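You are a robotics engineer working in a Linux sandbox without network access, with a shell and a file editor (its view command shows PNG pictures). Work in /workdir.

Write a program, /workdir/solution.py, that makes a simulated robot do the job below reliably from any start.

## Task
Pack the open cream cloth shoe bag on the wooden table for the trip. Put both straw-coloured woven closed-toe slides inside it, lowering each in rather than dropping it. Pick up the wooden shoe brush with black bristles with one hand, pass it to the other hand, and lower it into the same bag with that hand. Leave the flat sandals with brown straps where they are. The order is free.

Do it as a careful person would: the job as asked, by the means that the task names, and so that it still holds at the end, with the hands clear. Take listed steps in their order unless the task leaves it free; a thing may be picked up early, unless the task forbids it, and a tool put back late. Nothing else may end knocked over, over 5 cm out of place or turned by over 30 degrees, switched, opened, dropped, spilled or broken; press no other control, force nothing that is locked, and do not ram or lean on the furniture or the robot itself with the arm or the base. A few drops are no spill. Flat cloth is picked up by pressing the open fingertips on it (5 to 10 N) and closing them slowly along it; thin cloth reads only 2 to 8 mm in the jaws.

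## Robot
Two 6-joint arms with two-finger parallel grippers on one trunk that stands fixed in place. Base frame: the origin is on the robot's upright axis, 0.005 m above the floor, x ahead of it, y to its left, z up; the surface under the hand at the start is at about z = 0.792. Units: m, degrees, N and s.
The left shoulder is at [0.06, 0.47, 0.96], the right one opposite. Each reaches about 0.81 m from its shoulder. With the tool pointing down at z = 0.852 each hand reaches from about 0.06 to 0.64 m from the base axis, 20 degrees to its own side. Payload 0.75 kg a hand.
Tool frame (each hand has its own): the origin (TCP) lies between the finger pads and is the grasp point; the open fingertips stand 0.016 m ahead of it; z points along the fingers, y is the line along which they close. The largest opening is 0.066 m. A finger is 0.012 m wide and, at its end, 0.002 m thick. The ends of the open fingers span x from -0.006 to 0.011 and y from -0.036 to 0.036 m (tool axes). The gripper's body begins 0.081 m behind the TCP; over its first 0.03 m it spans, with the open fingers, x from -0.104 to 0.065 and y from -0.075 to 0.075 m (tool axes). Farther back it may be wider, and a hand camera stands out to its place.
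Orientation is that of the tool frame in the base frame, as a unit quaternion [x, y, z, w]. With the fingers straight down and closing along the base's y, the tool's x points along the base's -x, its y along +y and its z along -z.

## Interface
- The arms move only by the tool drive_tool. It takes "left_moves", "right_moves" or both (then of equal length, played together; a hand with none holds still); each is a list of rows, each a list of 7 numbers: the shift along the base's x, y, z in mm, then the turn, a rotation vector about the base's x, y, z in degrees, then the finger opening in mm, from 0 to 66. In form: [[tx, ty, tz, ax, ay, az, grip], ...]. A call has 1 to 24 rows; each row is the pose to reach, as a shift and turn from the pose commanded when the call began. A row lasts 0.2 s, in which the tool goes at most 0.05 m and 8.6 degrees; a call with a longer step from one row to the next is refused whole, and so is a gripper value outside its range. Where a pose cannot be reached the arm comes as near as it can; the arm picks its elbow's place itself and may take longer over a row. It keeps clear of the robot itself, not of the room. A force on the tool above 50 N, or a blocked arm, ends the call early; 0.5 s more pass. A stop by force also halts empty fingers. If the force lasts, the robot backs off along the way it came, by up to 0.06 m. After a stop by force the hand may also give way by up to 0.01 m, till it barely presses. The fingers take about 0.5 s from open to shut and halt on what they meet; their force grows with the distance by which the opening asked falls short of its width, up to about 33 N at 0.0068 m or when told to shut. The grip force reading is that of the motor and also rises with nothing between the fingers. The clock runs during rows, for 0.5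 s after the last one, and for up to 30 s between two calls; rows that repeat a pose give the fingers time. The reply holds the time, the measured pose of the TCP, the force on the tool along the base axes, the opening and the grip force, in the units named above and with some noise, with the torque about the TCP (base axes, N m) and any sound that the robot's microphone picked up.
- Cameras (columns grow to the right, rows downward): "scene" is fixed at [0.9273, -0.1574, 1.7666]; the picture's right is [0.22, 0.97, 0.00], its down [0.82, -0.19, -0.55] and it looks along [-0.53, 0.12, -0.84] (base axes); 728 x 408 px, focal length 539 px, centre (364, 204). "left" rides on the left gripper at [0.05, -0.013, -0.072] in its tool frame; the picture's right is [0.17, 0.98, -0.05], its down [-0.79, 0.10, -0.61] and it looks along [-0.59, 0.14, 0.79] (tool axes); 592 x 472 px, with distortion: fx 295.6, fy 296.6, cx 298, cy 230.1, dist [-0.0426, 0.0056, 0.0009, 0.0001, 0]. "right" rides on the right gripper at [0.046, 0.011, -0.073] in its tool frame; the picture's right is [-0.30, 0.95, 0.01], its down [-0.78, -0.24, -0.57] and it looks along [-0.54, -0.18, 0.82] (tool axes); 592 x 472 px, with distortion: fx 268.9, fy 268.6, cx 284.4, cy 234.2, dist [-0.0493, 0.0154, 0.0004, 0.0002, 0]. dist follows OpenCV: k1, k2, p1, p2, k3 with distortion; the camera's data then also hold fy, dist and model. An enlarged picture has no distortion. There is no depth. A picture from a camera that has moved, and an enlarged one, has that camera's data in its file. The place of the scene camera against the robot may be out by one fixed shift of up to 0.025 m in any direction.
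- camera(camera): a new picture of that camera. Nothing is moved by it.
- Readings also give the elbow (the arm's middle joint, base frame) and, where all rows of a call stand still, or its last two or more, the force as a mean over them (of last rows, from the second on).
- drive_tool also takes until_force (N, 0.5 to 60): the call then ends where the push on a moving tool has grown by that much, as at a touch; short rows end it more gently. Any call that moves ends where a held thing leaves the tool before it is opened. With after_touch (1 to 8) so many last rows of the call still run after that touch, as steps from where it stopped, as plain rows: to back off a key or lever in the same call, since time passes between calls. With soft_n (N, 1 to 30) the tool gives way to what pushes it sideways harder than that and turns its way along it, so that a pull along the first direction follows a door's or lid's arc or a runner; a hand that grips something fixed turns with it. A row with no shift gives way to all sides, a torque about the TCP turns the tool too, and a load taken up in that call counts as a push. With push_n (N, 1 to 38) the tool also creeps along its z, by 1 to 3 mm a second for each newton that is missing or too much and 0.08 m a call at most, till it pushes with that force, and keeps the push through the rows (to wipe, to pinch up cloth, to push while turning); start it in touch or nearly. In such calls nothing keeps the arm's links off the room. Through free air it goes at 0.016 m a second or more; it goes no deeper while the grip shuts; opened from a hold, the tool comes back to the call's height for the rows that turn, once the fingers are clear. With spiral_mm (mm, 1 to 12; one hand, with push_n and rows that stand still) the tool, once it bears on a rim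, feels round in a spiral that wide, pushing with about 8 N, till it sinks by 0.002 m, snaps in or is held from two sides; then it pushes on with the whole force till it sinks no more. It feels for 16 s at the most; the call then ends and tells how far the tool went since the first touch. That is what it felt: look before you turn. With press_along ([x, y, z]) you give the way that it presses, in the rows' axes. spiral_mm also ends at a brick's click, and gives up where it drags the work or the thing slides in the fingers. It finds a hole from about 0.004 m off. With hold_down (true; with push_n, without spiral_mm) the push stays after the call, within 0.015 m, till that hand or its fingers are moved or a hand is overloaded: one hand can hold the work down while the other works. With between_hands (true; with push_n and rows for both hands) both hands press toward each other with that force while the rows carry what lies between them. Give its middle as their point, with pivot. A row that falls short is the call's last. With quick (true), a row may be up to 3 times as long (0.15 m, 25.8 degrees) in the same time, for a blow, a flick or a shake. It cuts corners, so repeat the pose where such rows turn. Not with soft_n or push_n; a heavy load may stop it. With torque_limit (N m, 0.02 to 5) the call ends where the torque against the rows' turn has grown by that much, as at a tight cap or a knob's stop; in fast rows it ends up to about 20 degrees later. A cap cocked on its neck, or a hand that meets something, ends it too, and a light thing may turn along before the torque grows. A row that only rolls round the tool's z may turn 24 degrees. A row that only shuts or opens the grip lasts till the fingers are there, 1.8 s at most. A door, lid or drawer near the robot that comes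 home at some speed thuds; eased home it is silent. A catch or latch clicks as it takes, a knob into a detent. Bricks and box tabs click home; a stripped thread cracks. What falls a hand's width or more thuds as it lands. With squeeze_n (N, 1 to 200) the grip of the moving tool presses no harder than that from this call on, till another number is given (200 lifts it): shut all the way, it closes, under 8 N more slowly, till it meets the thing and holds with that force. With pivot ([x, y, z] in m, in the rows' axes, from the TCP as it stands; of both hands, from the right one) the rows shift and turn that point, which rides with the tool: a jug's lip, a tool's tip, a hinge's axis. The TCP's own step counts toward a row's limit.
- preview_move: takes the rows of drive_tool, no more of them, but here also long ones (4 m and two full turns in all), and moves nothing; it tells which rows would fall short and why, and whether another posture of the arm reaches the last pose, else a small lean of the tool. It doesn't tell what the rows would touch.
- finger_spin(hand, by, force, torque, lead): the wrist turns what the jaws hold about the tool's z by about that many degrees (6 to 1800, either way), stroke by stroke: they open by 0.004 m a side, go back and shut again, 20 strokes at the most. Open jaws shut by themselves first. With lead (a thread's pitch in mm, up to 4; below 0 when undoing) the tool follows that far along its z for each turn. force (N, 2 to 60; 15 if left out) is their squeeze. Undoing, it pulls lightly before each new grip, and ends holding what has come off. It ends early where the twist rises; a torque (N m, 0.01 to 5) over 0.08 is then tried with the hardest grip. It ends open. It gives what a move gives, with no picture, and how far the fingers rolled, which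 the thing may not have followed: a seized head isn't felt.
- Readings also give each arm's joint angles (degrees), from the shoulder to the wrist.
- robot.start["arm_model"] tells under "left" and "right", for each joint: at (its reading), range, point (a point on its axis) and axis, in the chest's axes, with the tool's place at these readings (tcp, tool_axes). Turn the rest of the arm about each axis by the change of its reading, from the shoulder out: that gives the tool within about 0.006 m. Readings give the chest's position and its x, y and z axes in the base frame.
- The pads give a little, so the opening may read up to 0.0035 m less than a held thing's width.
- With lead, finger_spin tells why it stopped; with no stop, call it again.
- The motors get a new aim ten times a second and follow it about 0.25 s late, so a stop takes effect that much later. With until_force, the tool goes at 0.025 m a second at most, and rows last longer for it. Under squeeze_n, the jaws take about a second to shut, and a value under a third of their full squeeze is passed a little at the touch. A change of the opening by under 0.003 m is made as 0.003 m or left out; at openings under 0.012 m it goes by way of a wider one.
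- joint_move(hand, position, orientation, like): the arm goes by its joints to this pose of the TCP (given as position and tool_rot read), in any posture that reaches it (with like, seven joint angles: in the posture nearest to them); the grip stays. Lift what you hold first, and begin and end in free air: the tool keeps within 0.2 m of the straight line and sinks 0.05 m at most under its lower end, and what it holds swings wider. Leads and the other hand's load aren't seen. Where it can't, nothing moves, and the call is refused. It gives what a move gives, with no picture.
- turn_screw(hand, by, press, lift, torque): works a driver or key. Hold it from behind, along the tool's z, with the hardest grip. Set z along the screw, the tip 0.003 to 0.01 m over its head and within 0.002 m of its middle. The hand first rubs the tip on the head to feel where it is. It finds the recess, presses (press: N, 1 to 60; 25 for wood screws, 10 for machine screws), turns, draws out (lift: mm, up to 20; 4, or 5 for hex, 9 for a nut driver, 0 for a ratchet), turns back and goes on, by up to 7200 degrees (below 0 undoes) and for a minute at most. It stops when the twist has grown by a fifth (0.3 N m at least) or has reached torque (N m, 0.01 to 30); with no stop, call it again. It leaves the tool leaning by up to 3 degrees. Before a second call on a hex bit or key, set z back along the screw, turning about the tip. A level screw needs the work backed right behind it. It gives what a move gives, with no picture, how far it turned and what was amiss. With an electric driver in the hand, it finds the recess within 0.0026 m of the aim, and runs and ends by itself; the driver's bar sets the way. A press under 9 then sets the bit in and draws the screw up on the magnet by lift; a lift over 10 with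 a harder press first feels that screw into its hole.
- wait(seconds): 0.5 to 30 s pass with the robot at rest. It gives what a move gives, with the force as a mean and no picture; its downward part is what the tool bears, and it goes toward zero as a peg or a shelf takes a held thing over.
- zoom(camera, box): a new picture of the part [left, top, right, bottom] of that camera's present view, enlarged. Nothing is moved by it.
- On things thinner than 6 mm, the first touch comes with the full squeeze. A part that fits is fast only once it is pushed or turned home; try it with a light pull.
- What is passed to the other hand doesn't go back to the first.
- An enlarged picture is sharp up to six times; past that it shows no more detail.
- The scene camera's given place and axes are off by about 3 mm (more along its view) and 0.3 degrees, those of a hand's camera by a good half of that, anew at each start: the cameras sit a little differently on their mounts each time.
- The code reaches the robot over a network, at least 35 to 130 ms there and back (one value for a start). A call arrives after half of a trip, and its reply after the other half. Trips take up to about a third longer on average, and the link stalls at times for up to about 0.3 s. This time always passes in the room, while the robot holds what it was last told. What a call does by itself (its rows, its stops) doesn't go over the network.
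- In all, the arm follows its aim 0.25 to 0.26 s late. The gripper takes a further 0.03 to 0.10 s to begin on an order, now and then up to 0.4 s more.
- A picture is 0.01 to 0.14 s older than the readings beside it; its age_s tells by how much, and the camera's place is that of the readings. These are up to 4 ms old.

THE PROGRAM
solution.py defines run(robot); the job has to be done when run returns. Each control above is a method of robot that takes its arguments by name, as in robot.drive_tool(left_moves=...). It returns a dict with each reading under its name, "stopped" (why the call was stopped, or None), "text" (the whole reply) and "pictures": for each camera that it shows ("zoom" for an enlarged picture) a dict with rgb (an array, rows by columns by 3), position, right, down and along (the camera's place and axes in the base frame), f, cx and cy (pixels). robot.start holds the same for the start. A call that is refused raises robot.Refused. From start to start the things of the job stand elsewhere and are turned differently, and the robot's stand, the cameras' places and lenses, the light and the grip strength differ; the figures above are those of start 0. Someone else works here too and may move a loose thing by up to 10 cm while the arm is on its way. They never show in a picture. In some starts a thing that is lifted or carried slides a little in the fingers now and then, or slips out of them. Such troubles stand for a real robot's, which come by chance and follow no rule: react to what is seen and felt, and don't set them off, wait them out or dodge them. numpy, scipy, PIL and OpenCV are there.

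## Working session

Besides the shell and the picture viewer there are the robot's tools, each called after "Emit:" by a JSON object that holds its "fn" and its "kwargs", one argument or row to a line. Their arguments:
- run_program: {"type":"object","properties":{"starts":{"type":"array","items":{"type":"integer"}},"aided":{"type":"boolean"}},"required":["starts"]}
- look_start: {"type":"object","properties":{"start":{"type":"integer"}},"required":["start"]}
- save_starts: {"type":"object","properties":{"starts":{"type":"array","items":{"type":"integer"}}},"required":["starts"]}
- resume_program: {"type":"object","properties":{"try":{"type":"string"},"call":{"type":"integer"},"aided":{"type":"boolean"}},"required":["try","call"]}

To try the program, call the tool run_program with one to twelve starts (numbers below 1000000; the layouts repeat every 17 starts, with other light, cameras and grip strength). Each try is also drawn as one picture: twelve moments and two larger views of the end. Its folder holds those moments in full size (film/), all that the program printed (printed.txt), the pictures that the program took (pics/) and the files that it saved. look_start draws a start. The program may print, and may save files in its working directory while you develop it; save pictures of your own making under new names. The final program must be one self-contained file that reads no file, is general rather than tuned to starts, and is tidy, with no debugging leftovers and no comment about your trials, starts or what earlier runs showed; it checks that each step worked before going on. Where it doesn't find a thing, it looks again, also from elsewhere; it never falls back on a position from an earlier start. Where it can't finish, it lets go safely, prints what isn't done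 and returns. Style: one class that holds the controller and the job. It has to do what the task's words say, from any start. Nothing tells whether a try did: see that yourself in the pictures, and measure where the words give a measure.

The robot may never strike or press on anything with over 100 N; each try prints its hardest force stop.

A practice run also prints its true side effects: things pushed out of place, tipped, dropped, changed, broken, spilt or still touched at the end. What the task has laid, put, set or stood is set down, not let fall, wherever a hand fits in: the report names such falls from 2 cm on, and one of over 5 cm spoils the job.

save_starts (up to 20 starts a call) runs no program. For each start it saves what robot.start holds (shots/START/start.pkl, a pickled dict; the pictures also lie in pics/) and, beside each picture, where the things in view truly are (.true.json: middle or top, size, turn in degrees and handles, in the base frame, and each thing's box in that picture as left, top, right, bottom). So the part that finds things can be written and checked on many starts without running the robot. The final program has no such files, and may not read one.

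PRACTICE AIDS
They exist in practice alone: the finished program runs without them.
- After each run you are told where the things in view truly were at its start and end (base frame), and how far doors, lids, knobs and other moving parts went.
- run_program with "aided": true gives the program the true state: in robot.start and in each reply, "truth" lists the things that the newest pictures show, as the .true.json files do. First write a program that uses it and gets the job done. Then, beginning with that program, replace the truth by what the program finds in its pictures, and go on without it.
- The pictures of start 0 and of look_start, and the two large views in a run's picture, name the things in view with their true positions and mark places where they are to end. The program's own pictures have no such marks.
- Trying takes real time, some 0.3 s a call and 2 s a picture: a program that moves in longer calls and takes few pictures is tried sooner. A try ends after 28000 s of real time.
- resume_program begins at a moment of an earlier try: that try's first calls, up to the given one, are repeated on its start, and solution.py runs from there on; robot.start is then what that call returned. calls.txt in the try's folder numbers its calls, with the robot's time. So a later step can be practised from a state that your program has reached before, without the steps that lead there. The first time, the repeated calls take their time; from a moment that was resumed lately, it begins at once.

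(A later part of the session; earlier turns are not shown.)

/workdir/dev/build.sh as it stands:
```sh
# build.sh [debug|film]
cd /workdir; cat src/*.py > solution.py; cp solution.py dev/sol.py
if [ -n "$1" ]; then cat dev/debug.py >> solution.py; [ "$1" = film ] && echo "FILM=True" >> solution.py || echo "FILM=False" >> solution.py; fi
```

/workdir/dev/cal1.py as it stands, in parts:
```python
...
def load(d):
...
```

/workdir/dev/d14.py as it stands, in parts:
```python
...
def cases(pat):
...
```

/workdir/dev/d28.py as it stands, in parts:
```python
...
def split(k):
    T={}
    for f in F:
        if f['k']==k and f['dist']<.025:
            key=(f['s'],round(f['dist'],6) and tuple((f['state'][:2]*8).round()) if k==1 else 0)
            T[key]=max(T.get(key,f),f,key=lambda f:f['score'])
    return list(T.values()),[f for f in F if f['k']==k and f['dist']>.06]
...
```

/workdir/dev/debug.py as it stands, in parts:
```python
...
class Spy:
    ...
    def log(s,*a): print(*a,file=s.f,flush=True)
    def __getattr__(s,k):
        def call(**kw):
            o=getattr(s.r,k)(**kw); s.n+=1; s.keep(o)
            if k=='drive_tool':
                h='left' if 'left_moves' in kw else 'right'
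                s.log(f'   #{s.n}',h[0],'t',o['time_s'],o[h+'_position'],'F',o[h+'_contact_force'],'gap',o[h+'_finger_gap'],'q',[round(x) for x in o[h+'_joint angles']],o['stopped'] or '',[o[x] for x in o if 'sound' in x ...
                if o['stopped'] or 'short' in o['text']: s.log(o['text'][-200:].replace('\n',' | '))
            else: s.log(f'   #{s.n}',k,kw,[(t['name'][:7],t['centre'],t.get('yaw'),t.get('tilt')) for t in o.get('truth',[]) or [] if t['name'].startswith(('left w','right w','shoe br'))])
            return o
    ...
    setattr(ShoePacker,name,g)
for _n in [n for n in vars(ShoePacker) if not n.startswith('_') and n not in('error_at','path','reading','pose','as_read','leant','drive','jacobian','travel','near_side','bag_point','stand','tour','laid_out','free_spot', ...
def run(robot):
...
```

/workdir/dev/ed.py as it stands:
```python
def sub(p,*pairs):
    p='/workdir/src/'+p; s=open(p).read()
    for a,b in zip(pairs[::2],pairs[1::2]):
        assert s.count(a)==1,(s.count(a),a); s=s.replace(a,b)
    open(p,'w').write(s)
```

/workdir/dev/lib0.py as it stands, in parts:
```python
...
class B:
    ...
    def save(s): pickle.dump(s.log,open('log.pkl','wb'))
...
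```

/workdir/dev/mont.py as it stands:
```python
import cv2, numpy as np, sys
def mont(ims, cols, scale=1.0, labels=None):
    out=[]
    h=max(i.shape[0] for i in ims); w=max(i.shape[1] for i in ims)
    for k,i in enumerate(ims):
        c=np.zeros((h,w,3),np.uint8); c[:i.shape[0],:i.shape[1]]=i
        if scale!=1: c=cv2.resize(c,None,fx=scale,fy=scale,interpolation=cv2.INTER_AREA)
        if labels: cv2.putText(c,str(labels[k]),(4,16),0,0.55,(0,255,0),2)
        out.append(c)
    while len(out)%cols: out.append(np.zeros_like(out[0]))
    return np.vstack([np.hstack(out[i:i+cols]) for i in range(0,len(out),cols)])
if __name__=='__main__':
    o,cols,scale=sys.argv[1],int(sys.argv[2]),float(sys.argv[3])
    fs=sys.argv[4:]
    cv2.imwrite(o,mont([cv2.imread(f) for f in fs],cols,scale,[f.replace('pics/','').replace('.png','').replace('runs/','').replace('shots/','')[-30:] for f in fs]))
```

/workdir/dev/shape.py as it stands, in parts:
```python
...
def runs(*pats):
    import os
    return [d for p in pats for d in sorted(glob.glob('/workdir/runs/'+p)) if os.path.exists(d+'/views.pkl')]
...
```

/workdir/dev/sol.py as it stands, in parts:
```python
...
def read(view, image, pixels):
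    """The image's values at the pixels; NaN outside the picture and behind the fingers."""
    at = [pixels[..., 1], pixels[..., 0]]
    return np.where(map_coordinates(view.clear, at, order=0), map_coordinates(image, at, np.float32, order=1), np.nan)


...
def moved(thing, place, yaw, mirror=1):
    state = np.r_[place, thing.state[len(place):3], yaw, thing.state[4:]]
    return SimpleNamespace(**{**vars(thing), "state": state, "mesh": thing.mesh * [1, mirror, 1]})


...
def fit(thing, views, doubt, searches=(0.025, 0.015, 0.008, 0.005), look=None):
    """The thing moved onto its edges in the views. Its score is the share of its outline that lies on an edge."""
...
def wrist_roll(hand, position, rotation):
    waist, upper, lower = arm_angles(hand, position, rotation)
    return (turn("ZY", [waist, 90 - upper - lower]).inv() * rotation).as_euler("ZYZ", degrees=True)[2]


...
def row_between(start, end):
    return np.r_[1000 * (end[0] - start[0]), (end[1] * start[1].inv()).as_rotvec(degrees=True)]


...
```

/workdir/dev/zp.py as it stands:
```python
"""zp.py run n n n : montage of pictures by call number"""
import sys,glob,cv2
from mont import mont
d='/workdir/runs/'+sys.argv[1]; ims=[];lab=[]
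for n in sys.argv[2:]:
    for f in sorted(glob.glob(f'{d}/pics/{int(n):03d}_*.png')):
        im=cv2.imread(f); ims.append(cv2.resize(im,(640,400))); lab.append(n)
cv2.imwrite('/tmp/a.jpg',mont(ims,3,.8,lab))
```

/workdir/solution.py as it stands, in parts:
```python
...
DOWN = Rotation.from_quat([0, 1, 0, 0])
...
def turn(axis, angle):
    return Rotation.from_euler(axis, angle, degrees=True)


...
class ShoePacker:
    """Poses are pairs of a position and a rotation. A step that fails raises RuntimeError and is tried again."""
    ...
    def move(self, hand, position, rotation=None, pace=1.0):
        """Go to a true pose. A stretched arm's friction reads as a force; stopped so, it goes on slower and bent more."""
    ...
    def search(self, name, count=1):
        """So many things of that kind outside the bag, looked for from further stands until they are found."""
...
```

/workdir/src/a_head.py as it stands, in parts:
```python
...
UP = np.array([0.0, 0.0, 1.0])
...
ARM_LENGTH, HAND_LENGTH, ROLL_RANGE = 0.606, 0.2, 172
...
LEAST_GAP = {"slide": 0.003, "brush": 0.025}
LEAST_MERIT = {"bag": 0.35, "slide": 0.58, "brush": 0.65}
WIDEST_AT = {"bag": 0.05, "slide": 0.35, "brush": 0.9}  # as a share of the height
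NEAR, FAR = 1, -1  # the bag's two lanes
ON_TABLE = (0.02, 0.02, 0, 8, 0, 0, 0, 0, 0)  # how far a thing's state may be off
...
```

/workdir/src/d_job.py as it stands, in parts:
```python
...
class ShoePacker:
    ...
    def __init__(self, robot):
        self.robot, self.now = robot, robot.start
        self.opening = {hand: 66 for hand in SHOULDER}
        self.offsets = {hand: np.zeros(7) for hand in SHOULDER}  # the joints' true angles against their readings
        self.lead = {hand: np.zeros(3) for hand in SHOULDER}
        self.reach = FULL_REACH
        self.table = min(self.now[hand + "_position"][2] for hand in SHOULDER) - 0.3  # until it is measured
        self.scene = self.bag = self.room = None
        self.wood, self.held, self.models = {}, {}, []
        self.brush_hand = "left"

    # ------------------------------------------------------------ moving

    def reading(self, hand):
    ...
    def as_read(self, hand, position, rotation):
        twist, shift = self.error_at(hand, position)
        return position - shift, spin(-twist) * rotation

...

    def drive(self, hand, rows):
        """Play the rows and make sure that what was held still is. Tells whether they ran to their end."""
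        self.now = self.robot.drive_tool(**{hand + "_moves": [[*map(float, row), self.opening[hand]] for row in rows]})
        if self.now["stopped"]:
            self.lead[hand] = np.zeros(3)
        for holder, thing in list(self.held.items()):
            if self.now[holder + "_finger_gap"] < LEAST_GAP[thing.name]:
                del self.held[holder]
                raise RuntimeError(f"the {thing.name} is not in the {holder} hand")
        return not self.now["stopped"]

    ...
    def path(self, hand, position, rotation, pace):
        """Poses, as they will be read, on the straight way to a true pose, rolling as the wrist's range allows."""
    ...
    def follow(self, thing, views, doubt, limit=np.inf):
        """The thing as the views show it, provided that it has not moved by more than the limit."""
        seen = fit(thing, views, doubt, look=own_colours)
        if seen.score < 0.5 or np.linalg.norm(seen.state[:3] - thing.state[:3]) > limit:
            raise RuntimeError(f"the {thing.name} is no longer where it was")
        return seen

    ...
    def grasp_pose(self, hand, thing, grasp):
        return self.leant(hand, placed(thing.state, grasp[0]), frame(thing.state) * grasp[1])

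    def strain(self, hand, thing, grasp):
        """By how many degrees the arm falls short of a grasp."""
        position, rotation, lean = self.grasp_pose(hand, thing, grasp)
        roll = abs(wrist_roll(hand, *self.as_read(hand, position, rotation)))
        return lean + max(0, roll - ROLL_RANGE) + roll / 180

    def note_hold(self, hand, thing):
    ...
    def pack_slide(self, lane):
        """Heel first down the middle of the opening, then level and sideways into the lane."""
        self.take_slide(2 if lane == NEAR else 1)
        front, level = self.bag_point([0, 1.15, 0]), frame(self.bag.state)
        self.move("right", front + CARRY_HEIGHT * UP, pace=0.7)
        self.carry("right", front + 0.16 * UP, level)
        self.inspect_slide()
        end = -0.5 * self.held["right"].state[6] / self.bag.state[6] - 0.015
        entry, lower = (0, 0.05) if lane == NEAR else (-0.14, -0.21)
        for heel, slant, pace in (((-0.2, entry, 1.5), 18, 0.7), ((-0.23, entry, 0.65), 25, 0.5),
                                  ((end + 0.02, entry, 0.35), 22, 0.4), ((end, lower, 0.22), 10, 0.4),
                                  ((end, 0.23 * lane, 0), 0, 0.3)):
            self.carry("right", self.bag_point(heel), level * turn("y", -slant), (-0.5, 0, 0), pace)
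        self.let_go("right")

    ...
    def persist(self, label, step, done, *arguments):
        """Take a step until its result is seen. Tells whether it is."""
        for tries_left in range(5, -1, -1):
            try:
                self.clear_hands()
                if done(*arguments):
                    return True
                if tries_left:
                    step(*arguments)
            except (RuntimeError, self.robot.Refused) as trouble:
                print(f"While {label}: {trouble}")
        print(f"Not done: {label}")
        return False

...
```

```bash
cd /workdir/dev; python - <<'E'
from ed import sub
sub('a_head.py','"slide": 0.58, "brush": 0.65','"slide": 0.6, "brush": 0.68')
sub('d_job.py','''        """By how many degrees the arm falls short of a grasp."""
        position, rotation, lean = self.grasp_pose(hand, thing, grasp)
        roll = abs(wrist_roll(hand, *self.as_read(hand, position, rotation)))
        return lean + max(0, roll - ROLL_RANGE) + roll / 180
''','''        """By how many degrees the arm falls short of a grasp; far more if it would meet the robot's body."""
        position, rotation, lean = self.grasp_pose(hand, thing, grasp)
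        roll = abs(wrist_roll(hand, *self.as_read(hand, position, rotation)))
        start, *path = self.path(hand, position - 0.01 * UP, rotation, pace=5)
        preview = self.robot.preview_move(**self.moves(hand, [row_between(start, pose) for pose in path]))
        return lean + max(0, roll - ROLL_RANGE) + roll / 180 + 90 * ("body" in preview["text"])
''','''    def drive(self, hand, rows):
        """Play the rows and make sure that what was held still is. Tells whether they ran to their end."""
        self.now = self.robot.drive_tool(**{hand + "_moves": [[*map(float, row), self.opening[hand]] for row in rows]})
''','''    def moves(self, hand, rows):
        return {hand + "_moves": [[*map(float, row), self.opening[hand]] for row in rows]}

    def drive(self, hand, rows):
        """Play the rows and make sure that what was held still is. Tells whether they ran to their end."""
        self.now = self.robot.drive_tool(**self.moves(hand, rows))
''','''        entry, lower = (0, 0.05) if lane == NEAR else (-0.14, -0.21)
''','''        entry, lower, last = (-0.02, 0.03, 0.205) if lane == NEAR else (-0.15, -0.23, -0.255)
''','((end, 0.23 * lane, 0), 0, 0.3)','((end, last, 0), 0, 0.3)')
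s=open('debug.py').read()
s=s.replace("'note_hold','grip'","'note_hold','grip','moves'").replace("            else: s.log(f'   #{s.n}',k,kw,","            elif k=='preview_move':\n                s.n-=1\n                if 'short' in o['text']: s.log('preview',o['text'][:150])\n            else: s.log(f'   #{s.n}',k,kw,")
open('debug.py','w').write(s)
E
for s in 2 11 16; do echo == $s; python tr.py 021_start$s 40 330 | grep -B2 -A6 "^follow *$" | cut -c1-150; done; cat ../runs/022_start7/calls.txt | tail -3; python d14.py 2>&1 | tail -3
```

```text
== 2
follow -> slide[0.33 0.167 0.72 57 0 0] s1.00 
#135 cam r right [0.349 0.116 0.747]56/0 
follow 
clear_hands 
slide_packed -1 
#143 cam r right [0.352 0.105 0.747]56/0 
colour_in_bag . . . . 0.9 50 -> 0.198181 
colour_in_bag . . . . 0.3 70 -> 0.19908683 -> False 
pack_slide -1 
== 11
follow -> slide[0.389 -0.438 0.81 259 0 0] s0.83 
follow -> slide[0.387 -0.442 0.81 259 0 0] s0.64 
follow 
clear_hands 
slide_packed -1 
colour_in_bag . . . . 0.9 50 -> -0.052764013 
colour_in_bag . . . . 0.3 70 -> -0.05726458 -> False 
pack_slide -1 
take_slide 1 
== 16
follow -> slide[0.335 -0.042 0.801 84 0 0] s1.00 
#75 cam r right [0.347 0.008 0.833]83/0 
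follow 
clear_hands 
slide_packed 1 
#82 cam r right [0.355 0.04 0.833]83/0 
colour_in_bag . . . . 0.9 50 -> 0.14986962 
colour_in_bag . . . . 0.3 70 -> 0.18692884 -> False 
pack_slide 1 
89 190.7 s preview_move
90 190.8 s preview_move
91 190.8 s preview_move
    for d,n,vs,th,t,ok in cases(sys.argv[1]):
                                ~~~~~~~~^^^
IndexError: list index out of range
```

```bash
cd /workdir/dev; ls ../runs/021_start11/pics | grep -v json | tail -18 | tr '\n' ' '; python zp.py 021_start11 $(ls ../runs/021_start11/pics | grep right.png | tail -8 | head -6 | cut -c1-3 | sed 's/^0*//')
```

```text
135_scene.png 138_right.png 142_scene.png 144_left.png 146_left.png 149_right.png 151_right.png 154_scene.png 158_right.png 161_right.png 163_right.png 173_right.png 176_scene.png 178_left.png 180_left.png 183_right.png 185_right.png 187_scene.png 
```

View /tmp/a.jpg

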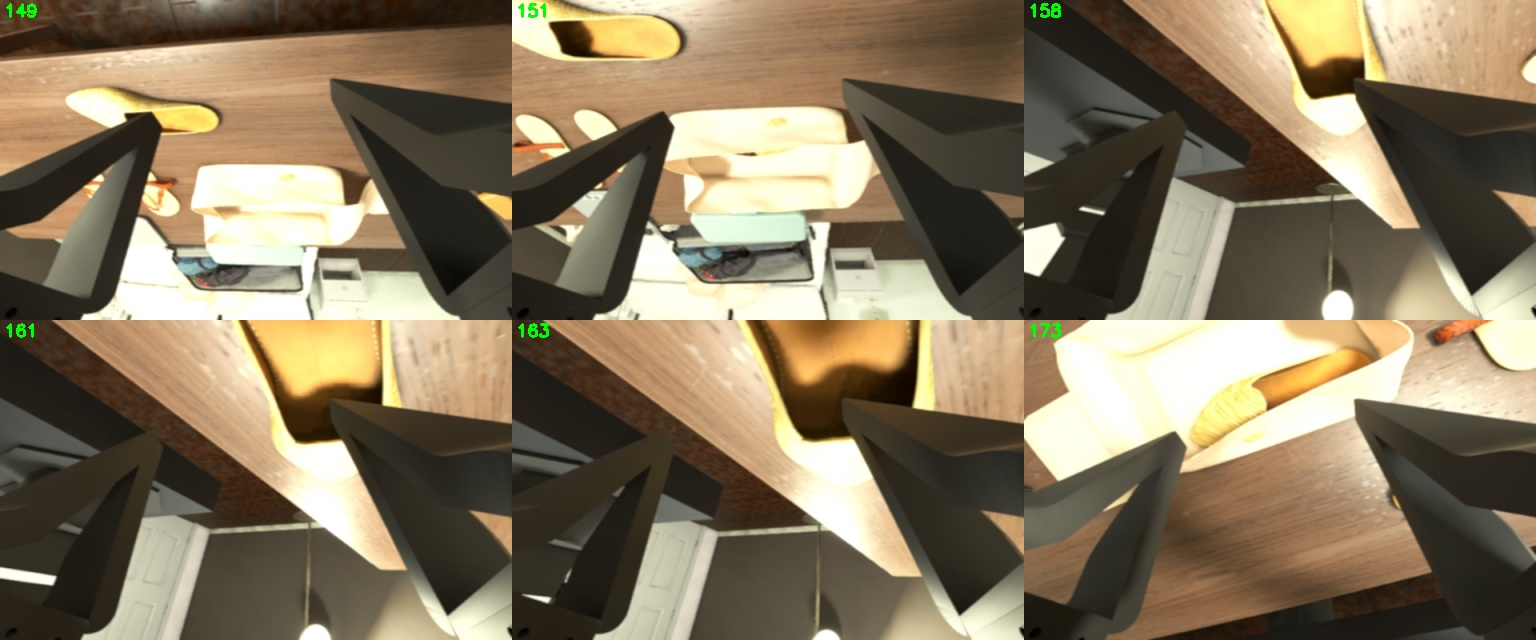

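```bash
cd /workdir/dev; cat d14.py | head -40; cat > d30.py <<'E'
from d14 import *
from multiprocessing import Pool
def one(pat):
    cv2.setNumThreads(1); rng=np.random.default_rng(0); o=[]
    for d,n,vs,th,t,ok in cases(pat):
        if len(vs)!=1 or abs(th.state[4])>0: continue
        g=fit(th,vs,ON_TABLE,look=own_colours); h=vs[0].pivot[2]-th.state[2]
        o.append((th.name=='slide',h,0 if ok else -1,g.score,np.linalg.norm(g.state[:3]-th.state[:3]),abs(g.state[3]-th.state[3]),0))
        if not ok: continue
        for _ in range(6):
            a=rng.uniform(0,6.28); r=rng.uniform(.025,.08); m=moved(g,g.state[:2]+r*np.array([np.cos(a),np.sin(a)]),g.state[3])
            f=fit(m,vs,ON_TABLE,look=own_colours)
            o.append((th.name=='slide',h,1,f.score,np.linalg.norm(f.state[:3]-m.state[:3]),abs(f.state[3]-m.state[3]),np.linalg.norm(f.state[:3]-g.state[:3])))
    return o
if __name__=='__main__':
    with Pool(2) as p: O=np.array(sum(p.map(one,[d.split('/')[-1] for d in runs(*sys.argv[1:])]),[]))
    np.save('/tmp/mv.npy',O); print(O[O[:,2]==-1].round(3))
    for sl in(1,0):
        A=O[(O[:,0]==sl)&(O[:,2]==0)]; print('true',len(A),np.sort(A[:,3])[:8].round(2),np.sort(A[A[:,1]<.15,4])[-4:].round(3),np.sort(A[:,5])[-4:].round(1))
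        B=O[(O[:,0]==sl)&(O[:,2]==1)&(O[:,1]<.15)]
        print(len(B),[(t,((B[:,3]>t)&(B[:,4]<.012)).mean().round(3),((B[:,3]>t)&(B[:,4]<.012)&(B[:,5]<4)).mean().round(3)) for t in(.2,.3,.35,.4,.5,.6)])
E
sh build.sh debug; time OMP_NUM_THREADS=1 python d30.py '021_*'
```

```text
"""show failed follows"""
from shape import *
import re
np.set_printoptions(suppress=True,linewidth=200)
def cases(pat):
  for d in sorted(glob.glob('/workdir/runs/'+pat+'_*')):
    R=loadrun(d); z=R['table']; V={v.n:v for v in R['views']}; L=open(d+'/trace.txt').read().split('\n'); n=0
    for i,l in enumerate(L):
        m=re.match(r'\s+#(\d+)',l)
        if m: n=int(m[1])
        if l.startswith('follow'):
            name=l.split()[1].split('[')[0]; st=np.array(eval(l[l.index('['):l.index(']')+1])); v=V[n]; grade_colours(v,z,v.wood)
            names=['shoe brush'] if name=='brush' else ['left woven slide','right woven slide']
            k=min(names,key=lambda k:np.linalg.norm(v.T[k]['centre']-st[:3])); t=v.T[k]; up=t['tilt']<45
            th=moved(make_thing(name,SLIDE if name=='slide' else BRUSH if up else BLOCK,straw if up else bristly,st[6:],z),[],0,-1 if k[0]=='r' else 1); th.state=st
            vs=[V[n-1],v] if v.held else [v]
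            grade_colours(vs[0],z,vs[0].wood)
            yield d[-11:],n,vs,th,t,L[i+1].startswith('  ->')
if __name__=='__main__':
  ims=[];lab=[];seen=set()
  for d,n,vs,th,t,ok in cases(sys.argv[1]):
    if not ok:
        f=fit(th,vs,IN_HAND if len(vs)>1 else ON_TABLE); print(d,n,len(vs),th.name,th.state[:4].round(3),t['centre'],t['yaw'],t['tilt'],round(f.score,2),vs[-1].error.round(3))
        if (d,th.name,len(vs)) not in seen: ims+=[draw(v,[th]) for v in vs]; lab+=[f'{d} {n}']*len(vs)
        seen.add((d,th.name,len(vs)))
  cv2.imwrite('/tmp/a.jpg',mont(ims,3,.8,lab))Traceback (most recent call last):
  File "/workdir/dev/d30.py", line 17, in <module>
    np.save('/tmp/mv.npy',O); print(O[O[:,2]==-1].round(3))
                                      ~^^^^^
IndexError: too many indices for array: array is 1-dimensional, but 2 were indexed

real	0m0.368s
user	0m0.284s
sys	0m0.059s
```

```bash
cd /workdir/dev; sed -i "s#for d in sorted(glob.glob('/workdir/runs/'+pat+'_\*')):#for d in runs(pat):#" d14.py; time OMP_NUM_THREADS=1 python d30.py '021_*' '017_*'
```

```text
[[ 1.     0.114 -1.     1.     0.053  0.49   0.   ]
 [ 0.     0.11  -1.     0.214  0.007 24.903  0.   ]
 [ 0.     0.12  -1.     0.532  0.028  2.544  0.   ]
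 [ 0.     0.086 -1.     0.558  0.017  3.497  0.   ]
 [ 0.     0.086 -1.     0.643  0.003  1.81   0.   ]
 [ 1.     0.109 -1.     0.437  0.008  0.424  0.   ]
 [ 1.     0.11  -1.     0.532  0.003  0.069  0.   ]
 [ 1.     0.116 -1.     0.56   0.002  1.01   0.   ]
 [ 1.     0.116 -1.     0.509  0.009  0.968  0.   ]
 [ 0.     0.121 -1.     0.423  0.007  6.614  0.   ]
 [ 0.     0.119 -1.     0.329  0.006  6.494  0.   ]
 [ 0.     0.119 -1.     0.358  0.008  5.57   0.   ]
 [ 1.     0.103 -1.     0.255  0.01   0.984  0.   ]
 [ 1.     0.113 -1.     1.     0.003  0.458  0.   ]
 [ 1.     0.112 -1.     0.983  0.002  0.531  0.   ]
 [ 1.     0.11  -1.     1.     0.003  0.862  0.   ]
 [ 1.     0.11  -1.     1.     0.004  0.667  0.   ]
 [ 1.     0.11  -1.     1.     0.002  0.36   0.   ]
 [ 1.     0.11  -1.     0.983  0.004  0.616  0.   ]
 [ 0.     0.096 -1.     0.622  0.003  3.413  0.   ]
 [ 0.     0.095 -1.     0.566  0.008  0.721  0.   ]
 [ 0.     0.106 -1.     0.113  0.004  1.82   0.   ]]
true 118 [0.36 0.62 0.68 0.78 0.86 0.9  0.92 0.92] [0.004 0.005 0.008 0.022] [ 1.1  1.2  1.2 11.4]
384 [(0.2, np.float64(0.13), np.float64(0.06)), (0.3, np.float64(0.073), np.float64(0.031)), (0.35, np.float64(0.049), np.float64(0.016)), (0.4, np.float64(0.029), np.float64(0.01)), (0.5, np.float64(0.016), np.float64(0.005)), (0.6, np.float64(0.003), np.float64(0.003))]
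true 80 [0.54 0.56 0.62 0.67 0.68 0.7  0.74 0.76] [0.025 0.027 0.03  0.035] [2.7 3.1 3.5 5.3]
384 [(0.2, np.float64(0.227), np.float64(0.177)), (0.3, np.float64(0.195), np.float64(0.159)), (0.35, np.float64(0.159), np.float64(0.138)), (0.4, np.float64(0.12), np.float64(0.112)), (0.5, np.float64(0.065), np.float64(0.062)), (0.6, np.float64(0.042), np.float64(0.039))]
real	0m35.955s
user	1m7.347s
sys	0m1.077s
```

```bash
cd /workdir/dev; python - <<'E'
from ed import sub
sub('d_job.py','if seen.score < 0.5 or','if seen.score < self.least_score or',
'''        self.brush_hand = "left"

''','''        self.brush_hand = "left"
        self.least_score = None

''','''        """Take a step until its result is seen. Tells whether it is."""
        for tries_left in range(5, -1, -1):
''','''        """Take a step until its result is seen, putting up with poorer pictures each time. Tells whether it is."""
        for tries_left in range(5, -1, -1):
            self.least_score = 0.15 + 0.07 * tries_left
''')
E
sh build.sh film
```

```text
(no output)
```

Emit:
{"fn": "run_program", "kwargs": {
  "starts": [3,7,11,106,122,115,120,114,2,108],
  "aided": true
}}

```text
start 3: the program ran to its end; ended at 718 s after 450 calls; force stops 0; side effects: none; picture: runs/026_start3/film.png
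truly, at the start (base frame, m): left woven slide middle [0.353, -0.303, 0.828], turned -118.0 degrees; shoe bag middle [0.658, -0.066, 0.83]; right woven slide middle [0.415, 0.229, 0.828], turned 101.0 degrees; shoe brush middle [0.693, 0.325, 0.816], turned 43.0 degrees
truly, at the end (base frame, m): left woven slide middle [0.615, -0.16, 0.828], turned 87.0 degrees; shoe bag middle [0.655, -0.065, 0.829]; right woven slide middle [0.709, -0.158, 0.828], turned 86.0 degrees; shoe brush middle [0.666, -0.248, 0.841], turned -3.0 degrees
truly, parts that move: wash case lid turns from 0 (shut) to 110 (open) degrees: -0 at the start, -0 to -0 on the way, -0 at the end
While packing the second slide: the slide is no longer where it was

start 7: the program ran to its end; ended at 757 s after 634 calls; force stops 0; side effects: slide r lies mostly off the cloth; picture: runs/026_start7/film.png
truly, at the start (base frame, m): left woven slide middle [0.33, -0.062, 0.75], turned 173.0 degrees; shoe bag middle [0.578, -0.029, 0.752]; right woven slide middle [0.229, 0.146, 0.75], turned 94.0 degrees; shoe brush middle [0.454, 0.355, 0.738], turned -63.0 degrees
truly, at the end (base frame, m): left woven slide middle [0.54, -0.117, 0.751], turned 92.0 degrees; shoe bag middle [0.576, -0.033, 0.752]; right woven slide middle [0.229, 0.146, 0.75], turned 94.0 degrees; shoe brush middle [0.608, -0.211, 0.749], turned -157.0 degrees; lid middle [0.619, 0.426, 0.857], turned 109.0 degrees; left sandal plait middle [0.527, -0.351, 0.732], its own corners [[0.523, -0.407, 0.73], [0.539, -0.406, 0.73], [0.535, -0.351, 0.73], [0.519, -0.352, 0.73]], 77% lying open; right sandal plait middle [0.529, -0.532, 0.732], its own corners [[0.54, -0.476, 0.73], [0.524,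 -0.475, 0.73], [0.521, -0.53, 0.73], [0.537, -0.531, 0.73]], 75% lying open; deodorant can middle [0.619, 0.426, 0.793], turned 109.0 degrees
truly, parts that move: wash case lid turns from 0 (shut) to 110 (open) degrees: -0 at the start, -0 to -0 on the way, -0 at the end
While packing the second slide: the right hand does not get to the slide
While packing the second slide: the right hand does not get to the slide
While packing the second slide: the right hand does not get to the slide
While packing the second slide: the right hand does not get to the slide
While packing the second slide: the right hand does not get to the slide
Not done: packing the second slide
While packing the brush: the brush is not in the left hand

start 11: the program ran to its end; ended at 783 s after 416 calls; force stops 0; side effects: none; picture: runs/026_start11/film.png
truly, at the start (base frame, m): left woven slide middle [0.394, -0.445, 0.838], turned -102.0 degrees; shoe bag middle [0.678, -0.135, 0.843]; right woven slide middle [0.402, -0.045, 0.838], turned 147.0 degrees; shoe brush middle [0.682, 0.268, 0.828], turned 47.0 degrees
truly, at the end (base frame, m): left woven slide middle [0.723, -0.239, 0.838], turned 93.0 degrees; shoe bag middle [0.674, -0.14, 0.843]; right woven slide middle [0.628, -0.239, 0.838], turned 94.0 degrees; shoe brush middle [0.69, -0.324, 0.85], turned -8.0 degrees
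truly, parts that move: wash case lid turns from 0 (shut) to 110 (open) degrees: -0 at the start, -0 to -0 on the way, -0 at the end
While packing the first slide: the slide is no longer where it was
While packing the first slide: the slide is not in the right hand
While packing the second slide: the slide is no longer where it was

start 106: the program ran to its end; ended at 600 s after 312 calls; force stops 0; side effects: none; picture: runs/026_start106/film.png
truly, at the start (base frame, m): left woven slide middle [0.361, -0.293, 0.836], turned 75.0 degrees; shoe bag middle [0.67, -0.12, 0.841]; right woven slide middle [0.386, 0.129, 0.836], turned 97.0 degrees; shoe brush middle [0.61, 0.278, 0.827], turned -133.0 degrees
truly, at the end (base frame, m): left woven slide middle [0.62, -0.212, 0.837], turned 90.0 degrees; shoe bag middle [0.67, -0.12, 0.841]; right woven slide middle [0.722, -0.212, 0.837], turned 88.0 degrees; shoe brush middle [0.671, -0.304, 0.849], turned -179.0 degrees; lid middle [0.529, 0.497, 1.029], turned 43.0 degrees; lid middle [0.443, -0.572, 0.958], turned -112.0 degrees; deodorant can middle [0.443, -0.572, 0.887], turned -112.0 degrees; water bottle middle [0.529, 0.497, 0.918], turned 43.0 degrees
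truly, parts that move: wash case lid turns from 0 (shut) to 110 (open) degrees: -0 at the start, -0 to -0 on the way, -0 at the end
While packing the brush: the brush is not in the left hand

start 122: the program ran to its end; ended at 619 s after 372 calls; force stops 0; side effects: none; picture: runs/026_start122/film.png
truly, at the start (base frame, m): left woven slide middle [0.353, -0.303, 0.828], turned -118.0 degrees; shoe bag middle [0.658, -0.066, 0.83]; right woven slide middle [0.415, 0.229, 0.828], turned 101.0 degrees; shoe brush middle [0.693, 0.325, 0.816], turned 43.0 degrees
truly, at the end (base frame, m): left woven slide middle [0.609, -0.161, 0.828], turned 85.0 degrees; shoe bag middle [0.656, -0.069, 0.829]; right woven slide middle [0.706, -0.167, 0.828], turned 87.0 degrees; shoe brush middle [0.666, -0.251, 0.841], turned -5.0 degrees
truly, parts that move: wash case lid turns from 0 (shut) to 110 (open) degrees: -0 at the start, -0 to -0 on the way, -0 at the end

start 115: the program ran to its end; ended at 731 s after 554 calls; force stops 0; side effects: slide r lies mostly off the cloth; picture: runs/026_start115/film.png
truly, at the start (base frame, m): left woven slide middle [0.286, -0.295, 0.734], turned -94.0 degrees; shoe bag middle [0.532, -0.128, 0.738]; right woven slide middle [0.263, -0.006, 0.734], turned -95.0 degrees; shoe brush middle [0.417, 0.255, 0.726], turned 3.0 degrees; left sandal plait middle [0.462, -0.437, 0.718], its own corners [[0.454, -0.491, 0.717], [0.47, -0.491, 0.717], [0.47, -0.438, 0.717], [0.454, -0.438, 0.717]], 77% lying open; shampoo bottle flip lid middle [0.521, 0.439, 0.892], turned to -0.0 degrees (shut 0.0, open 150.0); left sandal outer strap middle [0.525, -0.455, 0.719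], its own corners [[0.563, -0.476, 0.727], [0.566, -0.468, 0.727], [0.486, -0.433, 0.716], [0.483, -0.441, 0.716]], 100% lying open; left braided sandal middle [0.501, -0.466, 0.718], turned 0.0 degrees; left sandal inner strap middle [0.523, -0.486, 0.729], its own corners [[0.565, -0.487, 0.727], [0.564, -0.479, 0.727], [0.484, -0.485, 0.716], [0.485, -0.493, 0.716]], 100% lying open
truly, at the end (base frame, m): left woven slide middle [0.485, -0.218, 0.734], turned 86.0 degrees; shoe bag middle [0.531, -0.128, 0.737]; right woven slide middle [0.237, -0.069, 0.734], turned -93.0 degrees; shoe brush middle [0.54, -0.29, 0.741], turned -165.0 degrees; shampoo bottle flip lid middle [0.521, 0.439, 0.892], turned to -0.0 degrees (shut 0.0, open 150.0); shampoo bottle middle [0.521, 0.439, 0.797], turned -170.0 degrees; left sandal plait middle [0.462, -0.437, 0.718], its own corners [[0.454, -0.491, 0.717], [0.47, -0.491, 0.717], [0.47, -0.438, 0.717], [0.454, -0.438, 0.717]], 77% lying open; left sandal inner strap middle [0.523, -0.486, 0.729], its own corners [[0.565, -0.487, 0.727], [0.564, -0.479, 0.727], [0.484, -0.485, 0.716], [0.485, -0.493, 0.716]], 100% lying open; left braided sandal middle [0.501, -0.466, 0.718], turned 0.0 degrees; left sandal outer strap middle [0.525, -0.455, 0.719], its own corners [[0.563, -0.476, 0.727], [0.566, -0.468, 0.727], [0.486, -0.433, 0.716], [0.483, -0.441, 0.716]], 100% lying open; right sandal plait middle [0.453, -0.612, 0.718], its own corners [[0.467, -0.559, 0.717], [0.452, -0.557, 0.717], [0.445, -0.61, 0.717], [0.461, -0.612, 0.717]], 75% lying open; right sandal inner strap middle [0.519, -0.57, 0.729], its own corners [[0.559, -0.582, 0.727], [0.561, -0.574, 0.727], [0.482, -0.559, 0.716], [0.481, -0.567, 0.716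]], 100% lying open; right sandal outer strap middle [0.515, -0.602, 0.729], its own corners [[0.56, -0.593, 0.727], [0.557, -0.585, 0.727], [0.474, -0.61, 0.716], [0.476, -0.618, 0.716]], 100% lying open; right braided sandal middle [0.495, -0.587, 0.718], turned -7.0 degrees
truly, parts that move: shampoo bottle flip lid turns from 0 (shut) to 150 (open) degrees: -0 at the start, -0 to -0 on the way, -0 at the end; wash case lid turns from 0 (shut) to 110 (open) degrees: -0 at the start, -0 to -0 on the way, -0 at the end
While packing the second slide: the slide is no longer where it was
While packing the second slide: the right hand does not get to the slide
While packing the second slide: the right hand does not get to the slide
While packing the second slide: the right hand does not get to the slide
While packing the second slide: the right hand does not get to the slide
Not done: packing the second slide

start 120: the program ran to its end; ended at 489 s after 241 calls; force stops 0; side effects: none; picture: runs/026_start120/film.png
truly, at the start (base frame, m): left woven slide middle [0.316, -0.109, 0.77], turned -33.0 degrees; shoe bag middle [0.569, -0.05, 0.771]; right woven slide middle [0.32, 0.059, 0.77], turned 170.0 degrees; shoe brush middle [0.497, 0.3, 0.758], turned -152.0 degrees
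truly, at the end (base frame, m): left woven slide middle [0.535, -0.142, 0.77], turned 90.0 degrees; shoe bag middle [0.567, -0.058, 0.77]; right woven slide middle [0.619, -0.139, 0.77], turned 92.0 degrees; shoe brush middle [0.581, -0.276, 0.768], turned 3.0 degrees; left sandal plait middle [0.524, -0.375, 0.751], its own corners [[0.52, -0.431, 0.75], [0.536, -0.43, 0.75], [0.532, -0.375, 0.75], [0.515, -0.376, 0.75]], 77% lying open; right sandal plait middle [0.528, -0.556, 0.751], its own corners [[0.539, -0.5, 0.75], [0.522, -0.499, 0.75], [0.52, -0.554, 0.75], [0.536, -0.555, 0.75]], 75% lying open; left sandal inner strap middle [0.59, -0.42, 0.763], its own corners [[0.633, -0.418, 0.76], [0.632, -0.41, 0.76], [0.55, -0.422, 0.748], [0.552, -0.431, 0.748]], 100% lying open
truly, parts that move: wash case lid turns from 0 (shut) to 110 (open) degrees: -0 at the start, -0 to -0 on the way, -0 at the end

start 114: the program ran to its end; ended at 616 s after 354 calls; force stops 0; side effects: none; picture: runs/026_start114/film.png
truly, at the start (base frame, m): left woven slide middle [0.378, -0.248, 0.832], turned 84.0 degrees; shoe bag middle [0.637, -0.119, 0.834]; right woven slide middle [0.337, 0.09, 0.832], turned 140.0 degrees; shoe brush middle [0.549, 0.322, 0.821], turned 89.0 degrees
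truly, at the end (base frame, m): left woven slide middle [0.592, -0.219, 0.832], turned 90.0 degrees; shoe bag middle [0.633, -0.125, 0.834]; right woven slide middle [0.683, -0.217, 0.832], turned 91.0 degrees; shoe brush middle [0.647, -0.311, 0.845], turned -4.0 degrees
truly, parts that move: wash case lid turns from 0 (shut) to 110 (open) degrees: -0 at the start, -0 to -0 on the way, -0 at the end
While packing the second slide: the slide is no longer where it was

start 2: the program ran to its end; ended at 713 s after 365 calls; force stops 0; side effects: none; picture: runs/026_start2/film.png
truly, at the start (base frame, m): left woven slide middle [0.428, -0.164, 0.747], turned -60.0 degrees; shoe bag middle [0.622, -0.063, 0.751]; right woven slide middle [0.335, 0.173, 0.747], turned 57.0 degrees; shoe brush middle [0.534, 0.323, 0.739], turned -7.0 degrees; lid middle [0.644, 0.473, 0.854], turned -127.0 degrees; deodorant can middle [0.644, 0.473, 0.791], turned -127.0 degrees
truly, at the end (base frame, m): left woven slide middle [0.582, -0.157, 0.747], turned 96.0 degrees; shoe bag middle [0.62, -0.065, 0.751]; right woven slide middle [0.671, -0.146, 0.747], turned 98.0 degrees; shoe brush middle [0.638, -0.241, 0.758], turned 4.0 degrees; lid middle [0.644, 0.473, 0.854], turned -127.0 degrees
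truly, parts that move: wash case lid turns from 0 (shut) to 110 (open) degrees: -0 at the start, -0 to -0 on the way, -0 at the end; parcel scale tare button slides from 0 (shut) to 2 (open) mm: -0 at the start, -0 to -0 on the way, -0 at the end
While packing the second slide: the slide has turned in the fingers
While packing the brush: the brush is not in the left hand

start 108: the program ran to its end; ended at 495 s after 240 calls; force stops 0; side effects: none; picture: runs/026_start108/film.png
truly, at the start (base frame, m): left woven slide middle [0.388, -0.499, 0.844], turned 82.0 degrees; shoe bag middle [0.659, -0.367, 0.85]; right woven slide middle [0.319, -0.122, 0.844], turned 81.0 degrees; shoe brush middle [0.533, 0.053, 0.834], turned 166.0 degrees
truly, at the end (base frame, m): left woven slide middle [0.704, -0.478, 0.845], turned 83.0 degrees; shoe bag middle [0.657, -0.37, 0.849]; right woven slide middle [0.601, -0.469, 0.845], turned 84.0 degrees; shoe brush middle [0.644, -0.57, 0.855], turned -9.0 degrees; travel bottle cap middle [0.388, -0.752, 0.922], turned -12.0 degrees
truly, parts that move: wash case lid turns from 0 (shut) to 110 (open) degrees: -0 at the start, -0 to -0 on the way, -0 at the end
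```

```bash
cd /workdir; for s in 7 115; do echo == $s; grep -c preview runs/026_start$s/trace.txt; grep preview runs/026_start$s/trace.txt | head -3; grep -m2 -B9 -A3 SHORT runs/026_start$s/trace.txt | cut -c1-190 | grep -v camera; done; grep -c preview runs/026_*/trace.txt; grep -h preview runs/026_*/trace.txt | sed 's/[0-9.]\+/N/g' | sort | uniq -c | sort -rn | head
```

```text
== 7
144
preview right hand would fall short: row 5, 6 (row 5: the arm would meet the robot's body; short by 0.032 m and 4.0 degrees; no clear posture reaches the last
preview right hand would fall short: row 5, 6 (row 5: the arm would meet the robot's body; short by 0.037 m and 5.0 degrees; no clear posture reaches the last
preview right hand would fall short: row 5, 6 (row 5: the arm would meet the robot's body; short by 0.033 m and 4.0 degrees; no clear posture reaches the last
   #137 r t 305.8 [0.2541, 0.1273, 0.809] F [-6.3, -26.2, 2.4] gap 0.066 q [74, 54, 0, 53, -7, 54, -12]   
      err [1. 0. 1.] tilt 18 [ 0. -0.  0.]
picture right
follow slide[0.225, 0.147, 0.716, 94.028, 0.0, 0.0, 0.24, 0.086, 0.06] s1.00 . . 0.012
  -> slide[0.225, 0.147, 0.716, 94.135, 0.0, 0.0, 0.24, 0.086, 0.06] s1.00
close_on right slide[0.225, 0.147, 0.716, 94.135, 0.0, 0.0, 0.24, 0.086, 0.06] s1.00 .
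   #139 r t 307.2 [0.2506, 0.1228, 0.7858] F [-0.6, -0.7, 5.5] gap 0.042 q [74, 56, 0, 55, -7, 52, -11]   
      err [-1. -2. -2.] tilt 17 [-0.  0. -0.]
   #140 r t 308.4 [0.2525, 0.1263, 0.7778] F [-8.1, -26.2, 5.4] gap 0.042 q [74, 57, 0, 54, -7, 52, -12]   SHORT
 body; short by 0.01 m and 1.0 degrees) | right joints allow a turn about the tool's z of: [130.0, 0.0] | chest position: [0.0, 0.0, 0.9602] | chest axes: [[1.0, 0.0, 0.0], [0.0, 1.0, 0.0], 
      err [-3. -5. 14.] tilt 17 [-0.  0.  0.]
   #141 r t 309.1 [0.2525, 0.1264, 0.7778] F [-8.1, -25.8, 5.0] gap 0.042 q [74, 57, 0, 54, -7, 52, -12]   SHORT
body; short by 0.003 m and 0.0 degrees) | right joints allow a turn about the tool's z of: [130.0, 0.0] | chest position: [0.0, 0.0, 0.9602] | chest axes: [[1.0, 0.0, 0.0], [0.0, 1.0, 0.0], 
      err [-5. -8. 23.] tilt 17 [-0.  0.  0.]
clear_hands
== 115
127
preview right hand would fall short: row 5 (row 5: the arm would meet the robot's body; short by 0.034 m and 7.0 degrees; no clear posture reaches the last po
preview right hand would fall short: row 5 (row 5: the arm would meet the robot's body; short by 0.039 m and 8.0 degrees; no clear posture reaches the last po
preview right hand would fall short: row 5 (row 5: the arm would meet the robot's body; short by 0.034 m and 7.0 degrees; another posture of the arm reaches t
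pick right slide[0.241, -0.086, 0.707, 272.939, 0.0, 0.0, 0.232, 0.081, 0.058] s0.93 .
   #161 r t 373.6 [0.2167, -0.2393, 1.0202] F [-5.9, -10.6, -4.4] gap 0.0658 q [57, -14, 0, 113, -1, 82, 49]   
      err [-3.  1. -6.] tilt 1 [-1.  1.  0.]
   #162 r t 378.8 [0.2381, -0.0547, 0.9023] F [-5.7, -14.3, 0.0] gap 0.0658 q [62, 18, 0, 98, 14, 55, 151]   
      err [ 5.  0. -3.] tilt 16 [-1. -2. -0.]
picture right
follow slide[0.241, -0.086, 0.707, 272.939, 0.0, 0.0, 0.232, 0.081, 0.058] s0.93 . . inf
  -> slide[0.238, -0.066, 0.707, 266.178, 0.0, 0.0, 0.232, 0.081, 0.058] s0.87
   #164 r t 380.3 [0.2207, -0.0446, 0.83] F [2.0, 2.3, 5.8] gap 0.0658 q [64, 25, 0, 104, 17, 42, 155]   SHORT
ody; short by 0.01 m and 1.0 degrees) | right joints allow a turn about the tool's z of: [20.0, 0.0] | chest position: [0.0, 0.0001, 0.9599] | chest axes: [[1.0, 0.0, 0.0], [0.0, 1.0, 0.0], 
      err [ 2. -3.  9.] tilt 17 [-1. -0.  1.]
picture right
follow slide[0.238, -0.066, 0.707, 266.178, 0.0, 0.0, 0.232, 0.081, 0.058] s0.87 . . 0.012
  -> slide[0.238, -0.067, 0.707, 266.011, 0.0, 0.0, 0.232, 0.081, 0.058] s0.93
   #166 r t 381.2 [0.2204, -0.0451, 0.8291] F [1.9, 3.7, 6.0] gap 0.0658 q [64, 25, 0, 104, 18, 41, 155]   SHORT
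dy; short by 0.005 m and 0.0 degrees) | right joints allow a turn about the tool's z of: [20.0, 0.0] | chest position: [0.0, 0.0001, 0.9599] | chest axes: [[1.0, 0.0, 0.0], [0.0, 1.0, 0.0], 
      err [ 8.  8. 37.] tilt 17 [-1. -0.  1.]
picture right
runs/026_start106/trace.txt:0
runs/026_start108/trace.txt:0
runs/026_start11/trace.txt:0
runs/026_start114/trace.txt:6
runs/026_start115/trace.txt:127
runs/026_start120/trace.txt:0
runs/026_start122/trace.txt:14
runs/026_start2/trace.txt:0
runs/026_start3/trace.txt:30
runs/026_start7/trace.txt:144
     79 preview right hand would fall short: row N, N (row N: the arm would meet the robot's body; short by N m and N degrees; no clear posture reaches the last
     37 preview right hand would fall short: row N, N (row N: the arm would meet the robot's body; short by N m and N degrees; no clear posture reaches the las
     32 preview left hand would fall short: row N, N (row N: the arm would meet the robot's body; short by N m and N degrees; no clear posture reaches the last 
     30 preview right hand would fall short: row N, N, N (row N: the arm would meet the robot's body; short by N m and N degrees; no clear posture reaches the l
     25 preview left hand would fall short: row N, N (row N: the arm would meet the robot's body; short by N m and N degrees; no clear posture reaches the last
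     22 preview left hand would fall short: row N, N, N (row N: the arm would meet the robot's body; short by N m and N degrees; no clear posture reaches the la
     14 preview left hand would fall short: row N (row N: the arm would meet the robot's body; short by N m and N degrees; no clear posture reaches the last pos
      9 preview left hand would fall short: row N (row N: the arm would meet the robot's body; short by N m and N degrees; no clear posture reaches the last po
      8 preview right hand would fall short: row N (row N: the arm would meet the robot's body; short by N m and N degrees; no clear posture reaches the last po
      6 preview right hand would fall short: row N, N, N, N (row N: the arm can't take that pose from this posture; short by N m and N degrees; no clear posture 
```

```bash
cd /workdir; sh dev/build.sh; cat >> solution.py <<'E'
def run(robot):
    import re,pickle
    j=ShoePacker(robot); j.move('right',np.array([.4,-.25,1.0]),DOWN); out=[]
    for y in(-.25,):
      for yaw,ty,tx,z in product(range(-120,211,30),(-25,0,25,45),(0,25),(.73,.78,.83,.88)):
        R=turn('y',-ty)*turn('x',tx)*turn('z',yaw)*DOWN; x0=.39 if ty<40 else .45
        s,*P=j.path('right',np.array([x0,y,z]),R,pace=20)
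        xs=x0-.0125*np.arange(1,25-len(P)); n=len(P); P+=[(np.array([x,y,z]),R) for x in xs]
        t=robot.preview_move(**j.moves('right',[row_between(s,p) for p in P]))['text']
        m=re.search(r'\(row (\d+): ([^;]*); short by ([\d.]+)',t)
        out.append((yaw,ty,tx,z,R.as_quat(),P[int(m[1])-1][0][0] if m and int(m[1])>n else None,m and m[2],m and float(m[3])))
    pickle.dump(out,open('body.pkl','wb'))
E
```

```text
(no output)
```

Emit:
{"fn": "run_program", "kwargs": {
  "starts": [0],
  "aided": true
}}

```text
start 0: the program ran to its end; ended at 52 s after 385 calls; force stops 0; side effects: slide l lies mostly off the cloth; slide r lies mostly off the cloth; shoe brush lies mostly off the cloth; picture: runs/027_start0/film.png
truly, at the start (base frame, m): left woven slide middle [0.367, -0.362, 0.822], turned -48.0 degrees; shoe bag middle [0.671, -0.094, 0.827]; right woven slide middle [0.407, 0.032, 0.822], turned 152.0 degrees; shoe brush middle [0.558, 0.292, 0.813], turned 75.0 degrees
truly, at the end (base frame, m): left woven slide middle [0.367, -0.362, 0.822], turned -48.0 degrees; shoe bag middle [0.671, -0.094, 0.827]; right woven slide middle [0.407, 0.032, 0.822], turned 152.0 degrees; shoe brush middle [0.558, 0.292, 0.813], turned 75.0 degrees; left sandal plait middle [0.593, -0.443, 0.805], its own corners [[0.584, -0.503, 0.804], [0.602, -0.503, 0.804], [0.602, -0.443, 0.804], [0.584, -0.443, 0.804]], 77% lying open; left braided sandal middle [0.637, -0.475, 0.805], turned 0.0 degrees; left sandal outer strap middle [0.664, -0.462, 0.807], its own corners [[0.707, -0.486, 0.815], [0.71, -0.477, 0.815], [0.62, -0.438, 0.802], [0.616, -0.447, 0.802]], 100% lying open; left sandal inner strap middle [0.662, -0.498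, 0.818], its own corners [[0.709, -0.499, 0.815], [0.708, -0.49, 0.815], [0.618, -0.496, 0.802], [0.619, -0.506, 0.802]], 100% lying open
```

```bash
cd /workdir; sh dev/build.sh film; python - <<'E'
import pickle,collections
O=pickle.load(open('/workdir/runs/027_start0/body.pkl','rb'))
print(collections.Counter(o[6] for o in O))
for tx in(0,25):
  for ty in(-25,0,25,45):
    for z in(.73,.78,.83,.88):
        print(tx,f'{ty:3}',z,' '.join(('%3.0f'%(1000*(o[5]+o[7])) if o[5] and 'body' in o[6] else '  .') for o in O if o[1:4]==(ty,tx,z)))
E
```

```text
Counter({"the arm would meet the robot's body": 179, 'joint 6 at its end (1 is at the shoulder)': 81, None: 63, 'joint 4 at its end (1 is at the shoulder)': 38, "the arm can't take that pose from this posture": 23})
0 -25 0.73 217 216 217 207 202 207 217 216 217 205   . 205
0 -25 0.78 217 217 217 209 192 209 217 217 217 205   .   .
0 -25 0.83 214 217 217 209 193 209 217 217 214 203   .   .
0 -25 0.88   .   .   .   .   .   .   .   .   .   .   .   .
0   0 0.73 253 253 251 232 242 241 250 253 253 278   .   .
0   0 0.78 242 238 243 232 206 230 243 238 242 230   .   .
0   0 0.83 219 221 221 211 190 210 220 221 219 208   .   .
0   0 0.88   .   .   .   .   .   .   .   .   .   .   .   .
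0  25 0.73   .   .   .   . 271 270 286 288 295 324   .   .
0  25 0.78   .   .   . 258 271 270 283 286 286 314   .   .
0  25 0.83   .   . 242 224 195 224 242 241 243 224   .   .
0  25 0.88   .   .   .   .   .   .   .   .   .   .   .   .
0  45 0.73   .   .   .   . 320 320 320 320 320 328   .   .
0  45 0.78   .   .   .   . 282 283 298 300 315 337   .   .
0  45 0.83   .   .   . 260 206 253 283 287 284 326   .   .
0  45 0.88   .   .   .   .   .   .   .   .   .   .   .   .
25 -25 0.73 217 221 220 215 203 207 218 220 220 213   . 236
25 -25 0.78 216 220 220 215 195 203 216 220 220 214   . 199
25 -25 0.83 209 217 218 212 199 196 213 218 216 209   . 196
25 -25 0.88   .   .   .   .   .   .   .   .   .   .   .   .
25   0 0.73 254 253 251 229 242 241 250 253   .   . 292 286
25   0 0.78 245 239 247 232 206 229 243 239 246   . 205 227
25   0 0.83 216 224 224 217 195 205 219 224 222 217   . 199
25   0 0.88   .   .   .   .   .   .   .   .   .   .   .   .
25  25 0.73 288 286 276   .   . 271   .   .   .   . 328 312
25  25 0.78 288 286 277   . 270 264   .   .   .   . 328 314
25  25 0.83   .   .   .   .   .   .   .   .   .   .   .   .
25  25 0.88   .   .   .   .   .   .   .   .   .   .   .   .
25  45 0.73   .   .   .   .   .   .   .   .   .   .   .   .
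25  45 0.78   .   .   .   .   .   .   .   .   .   .   .   .
25  45 0.83   .   .   .   .   .   .   .   .   .   .   .   .
25  45 0.88   .   .   .   .   .   .   .   .   .   .   .   .
```

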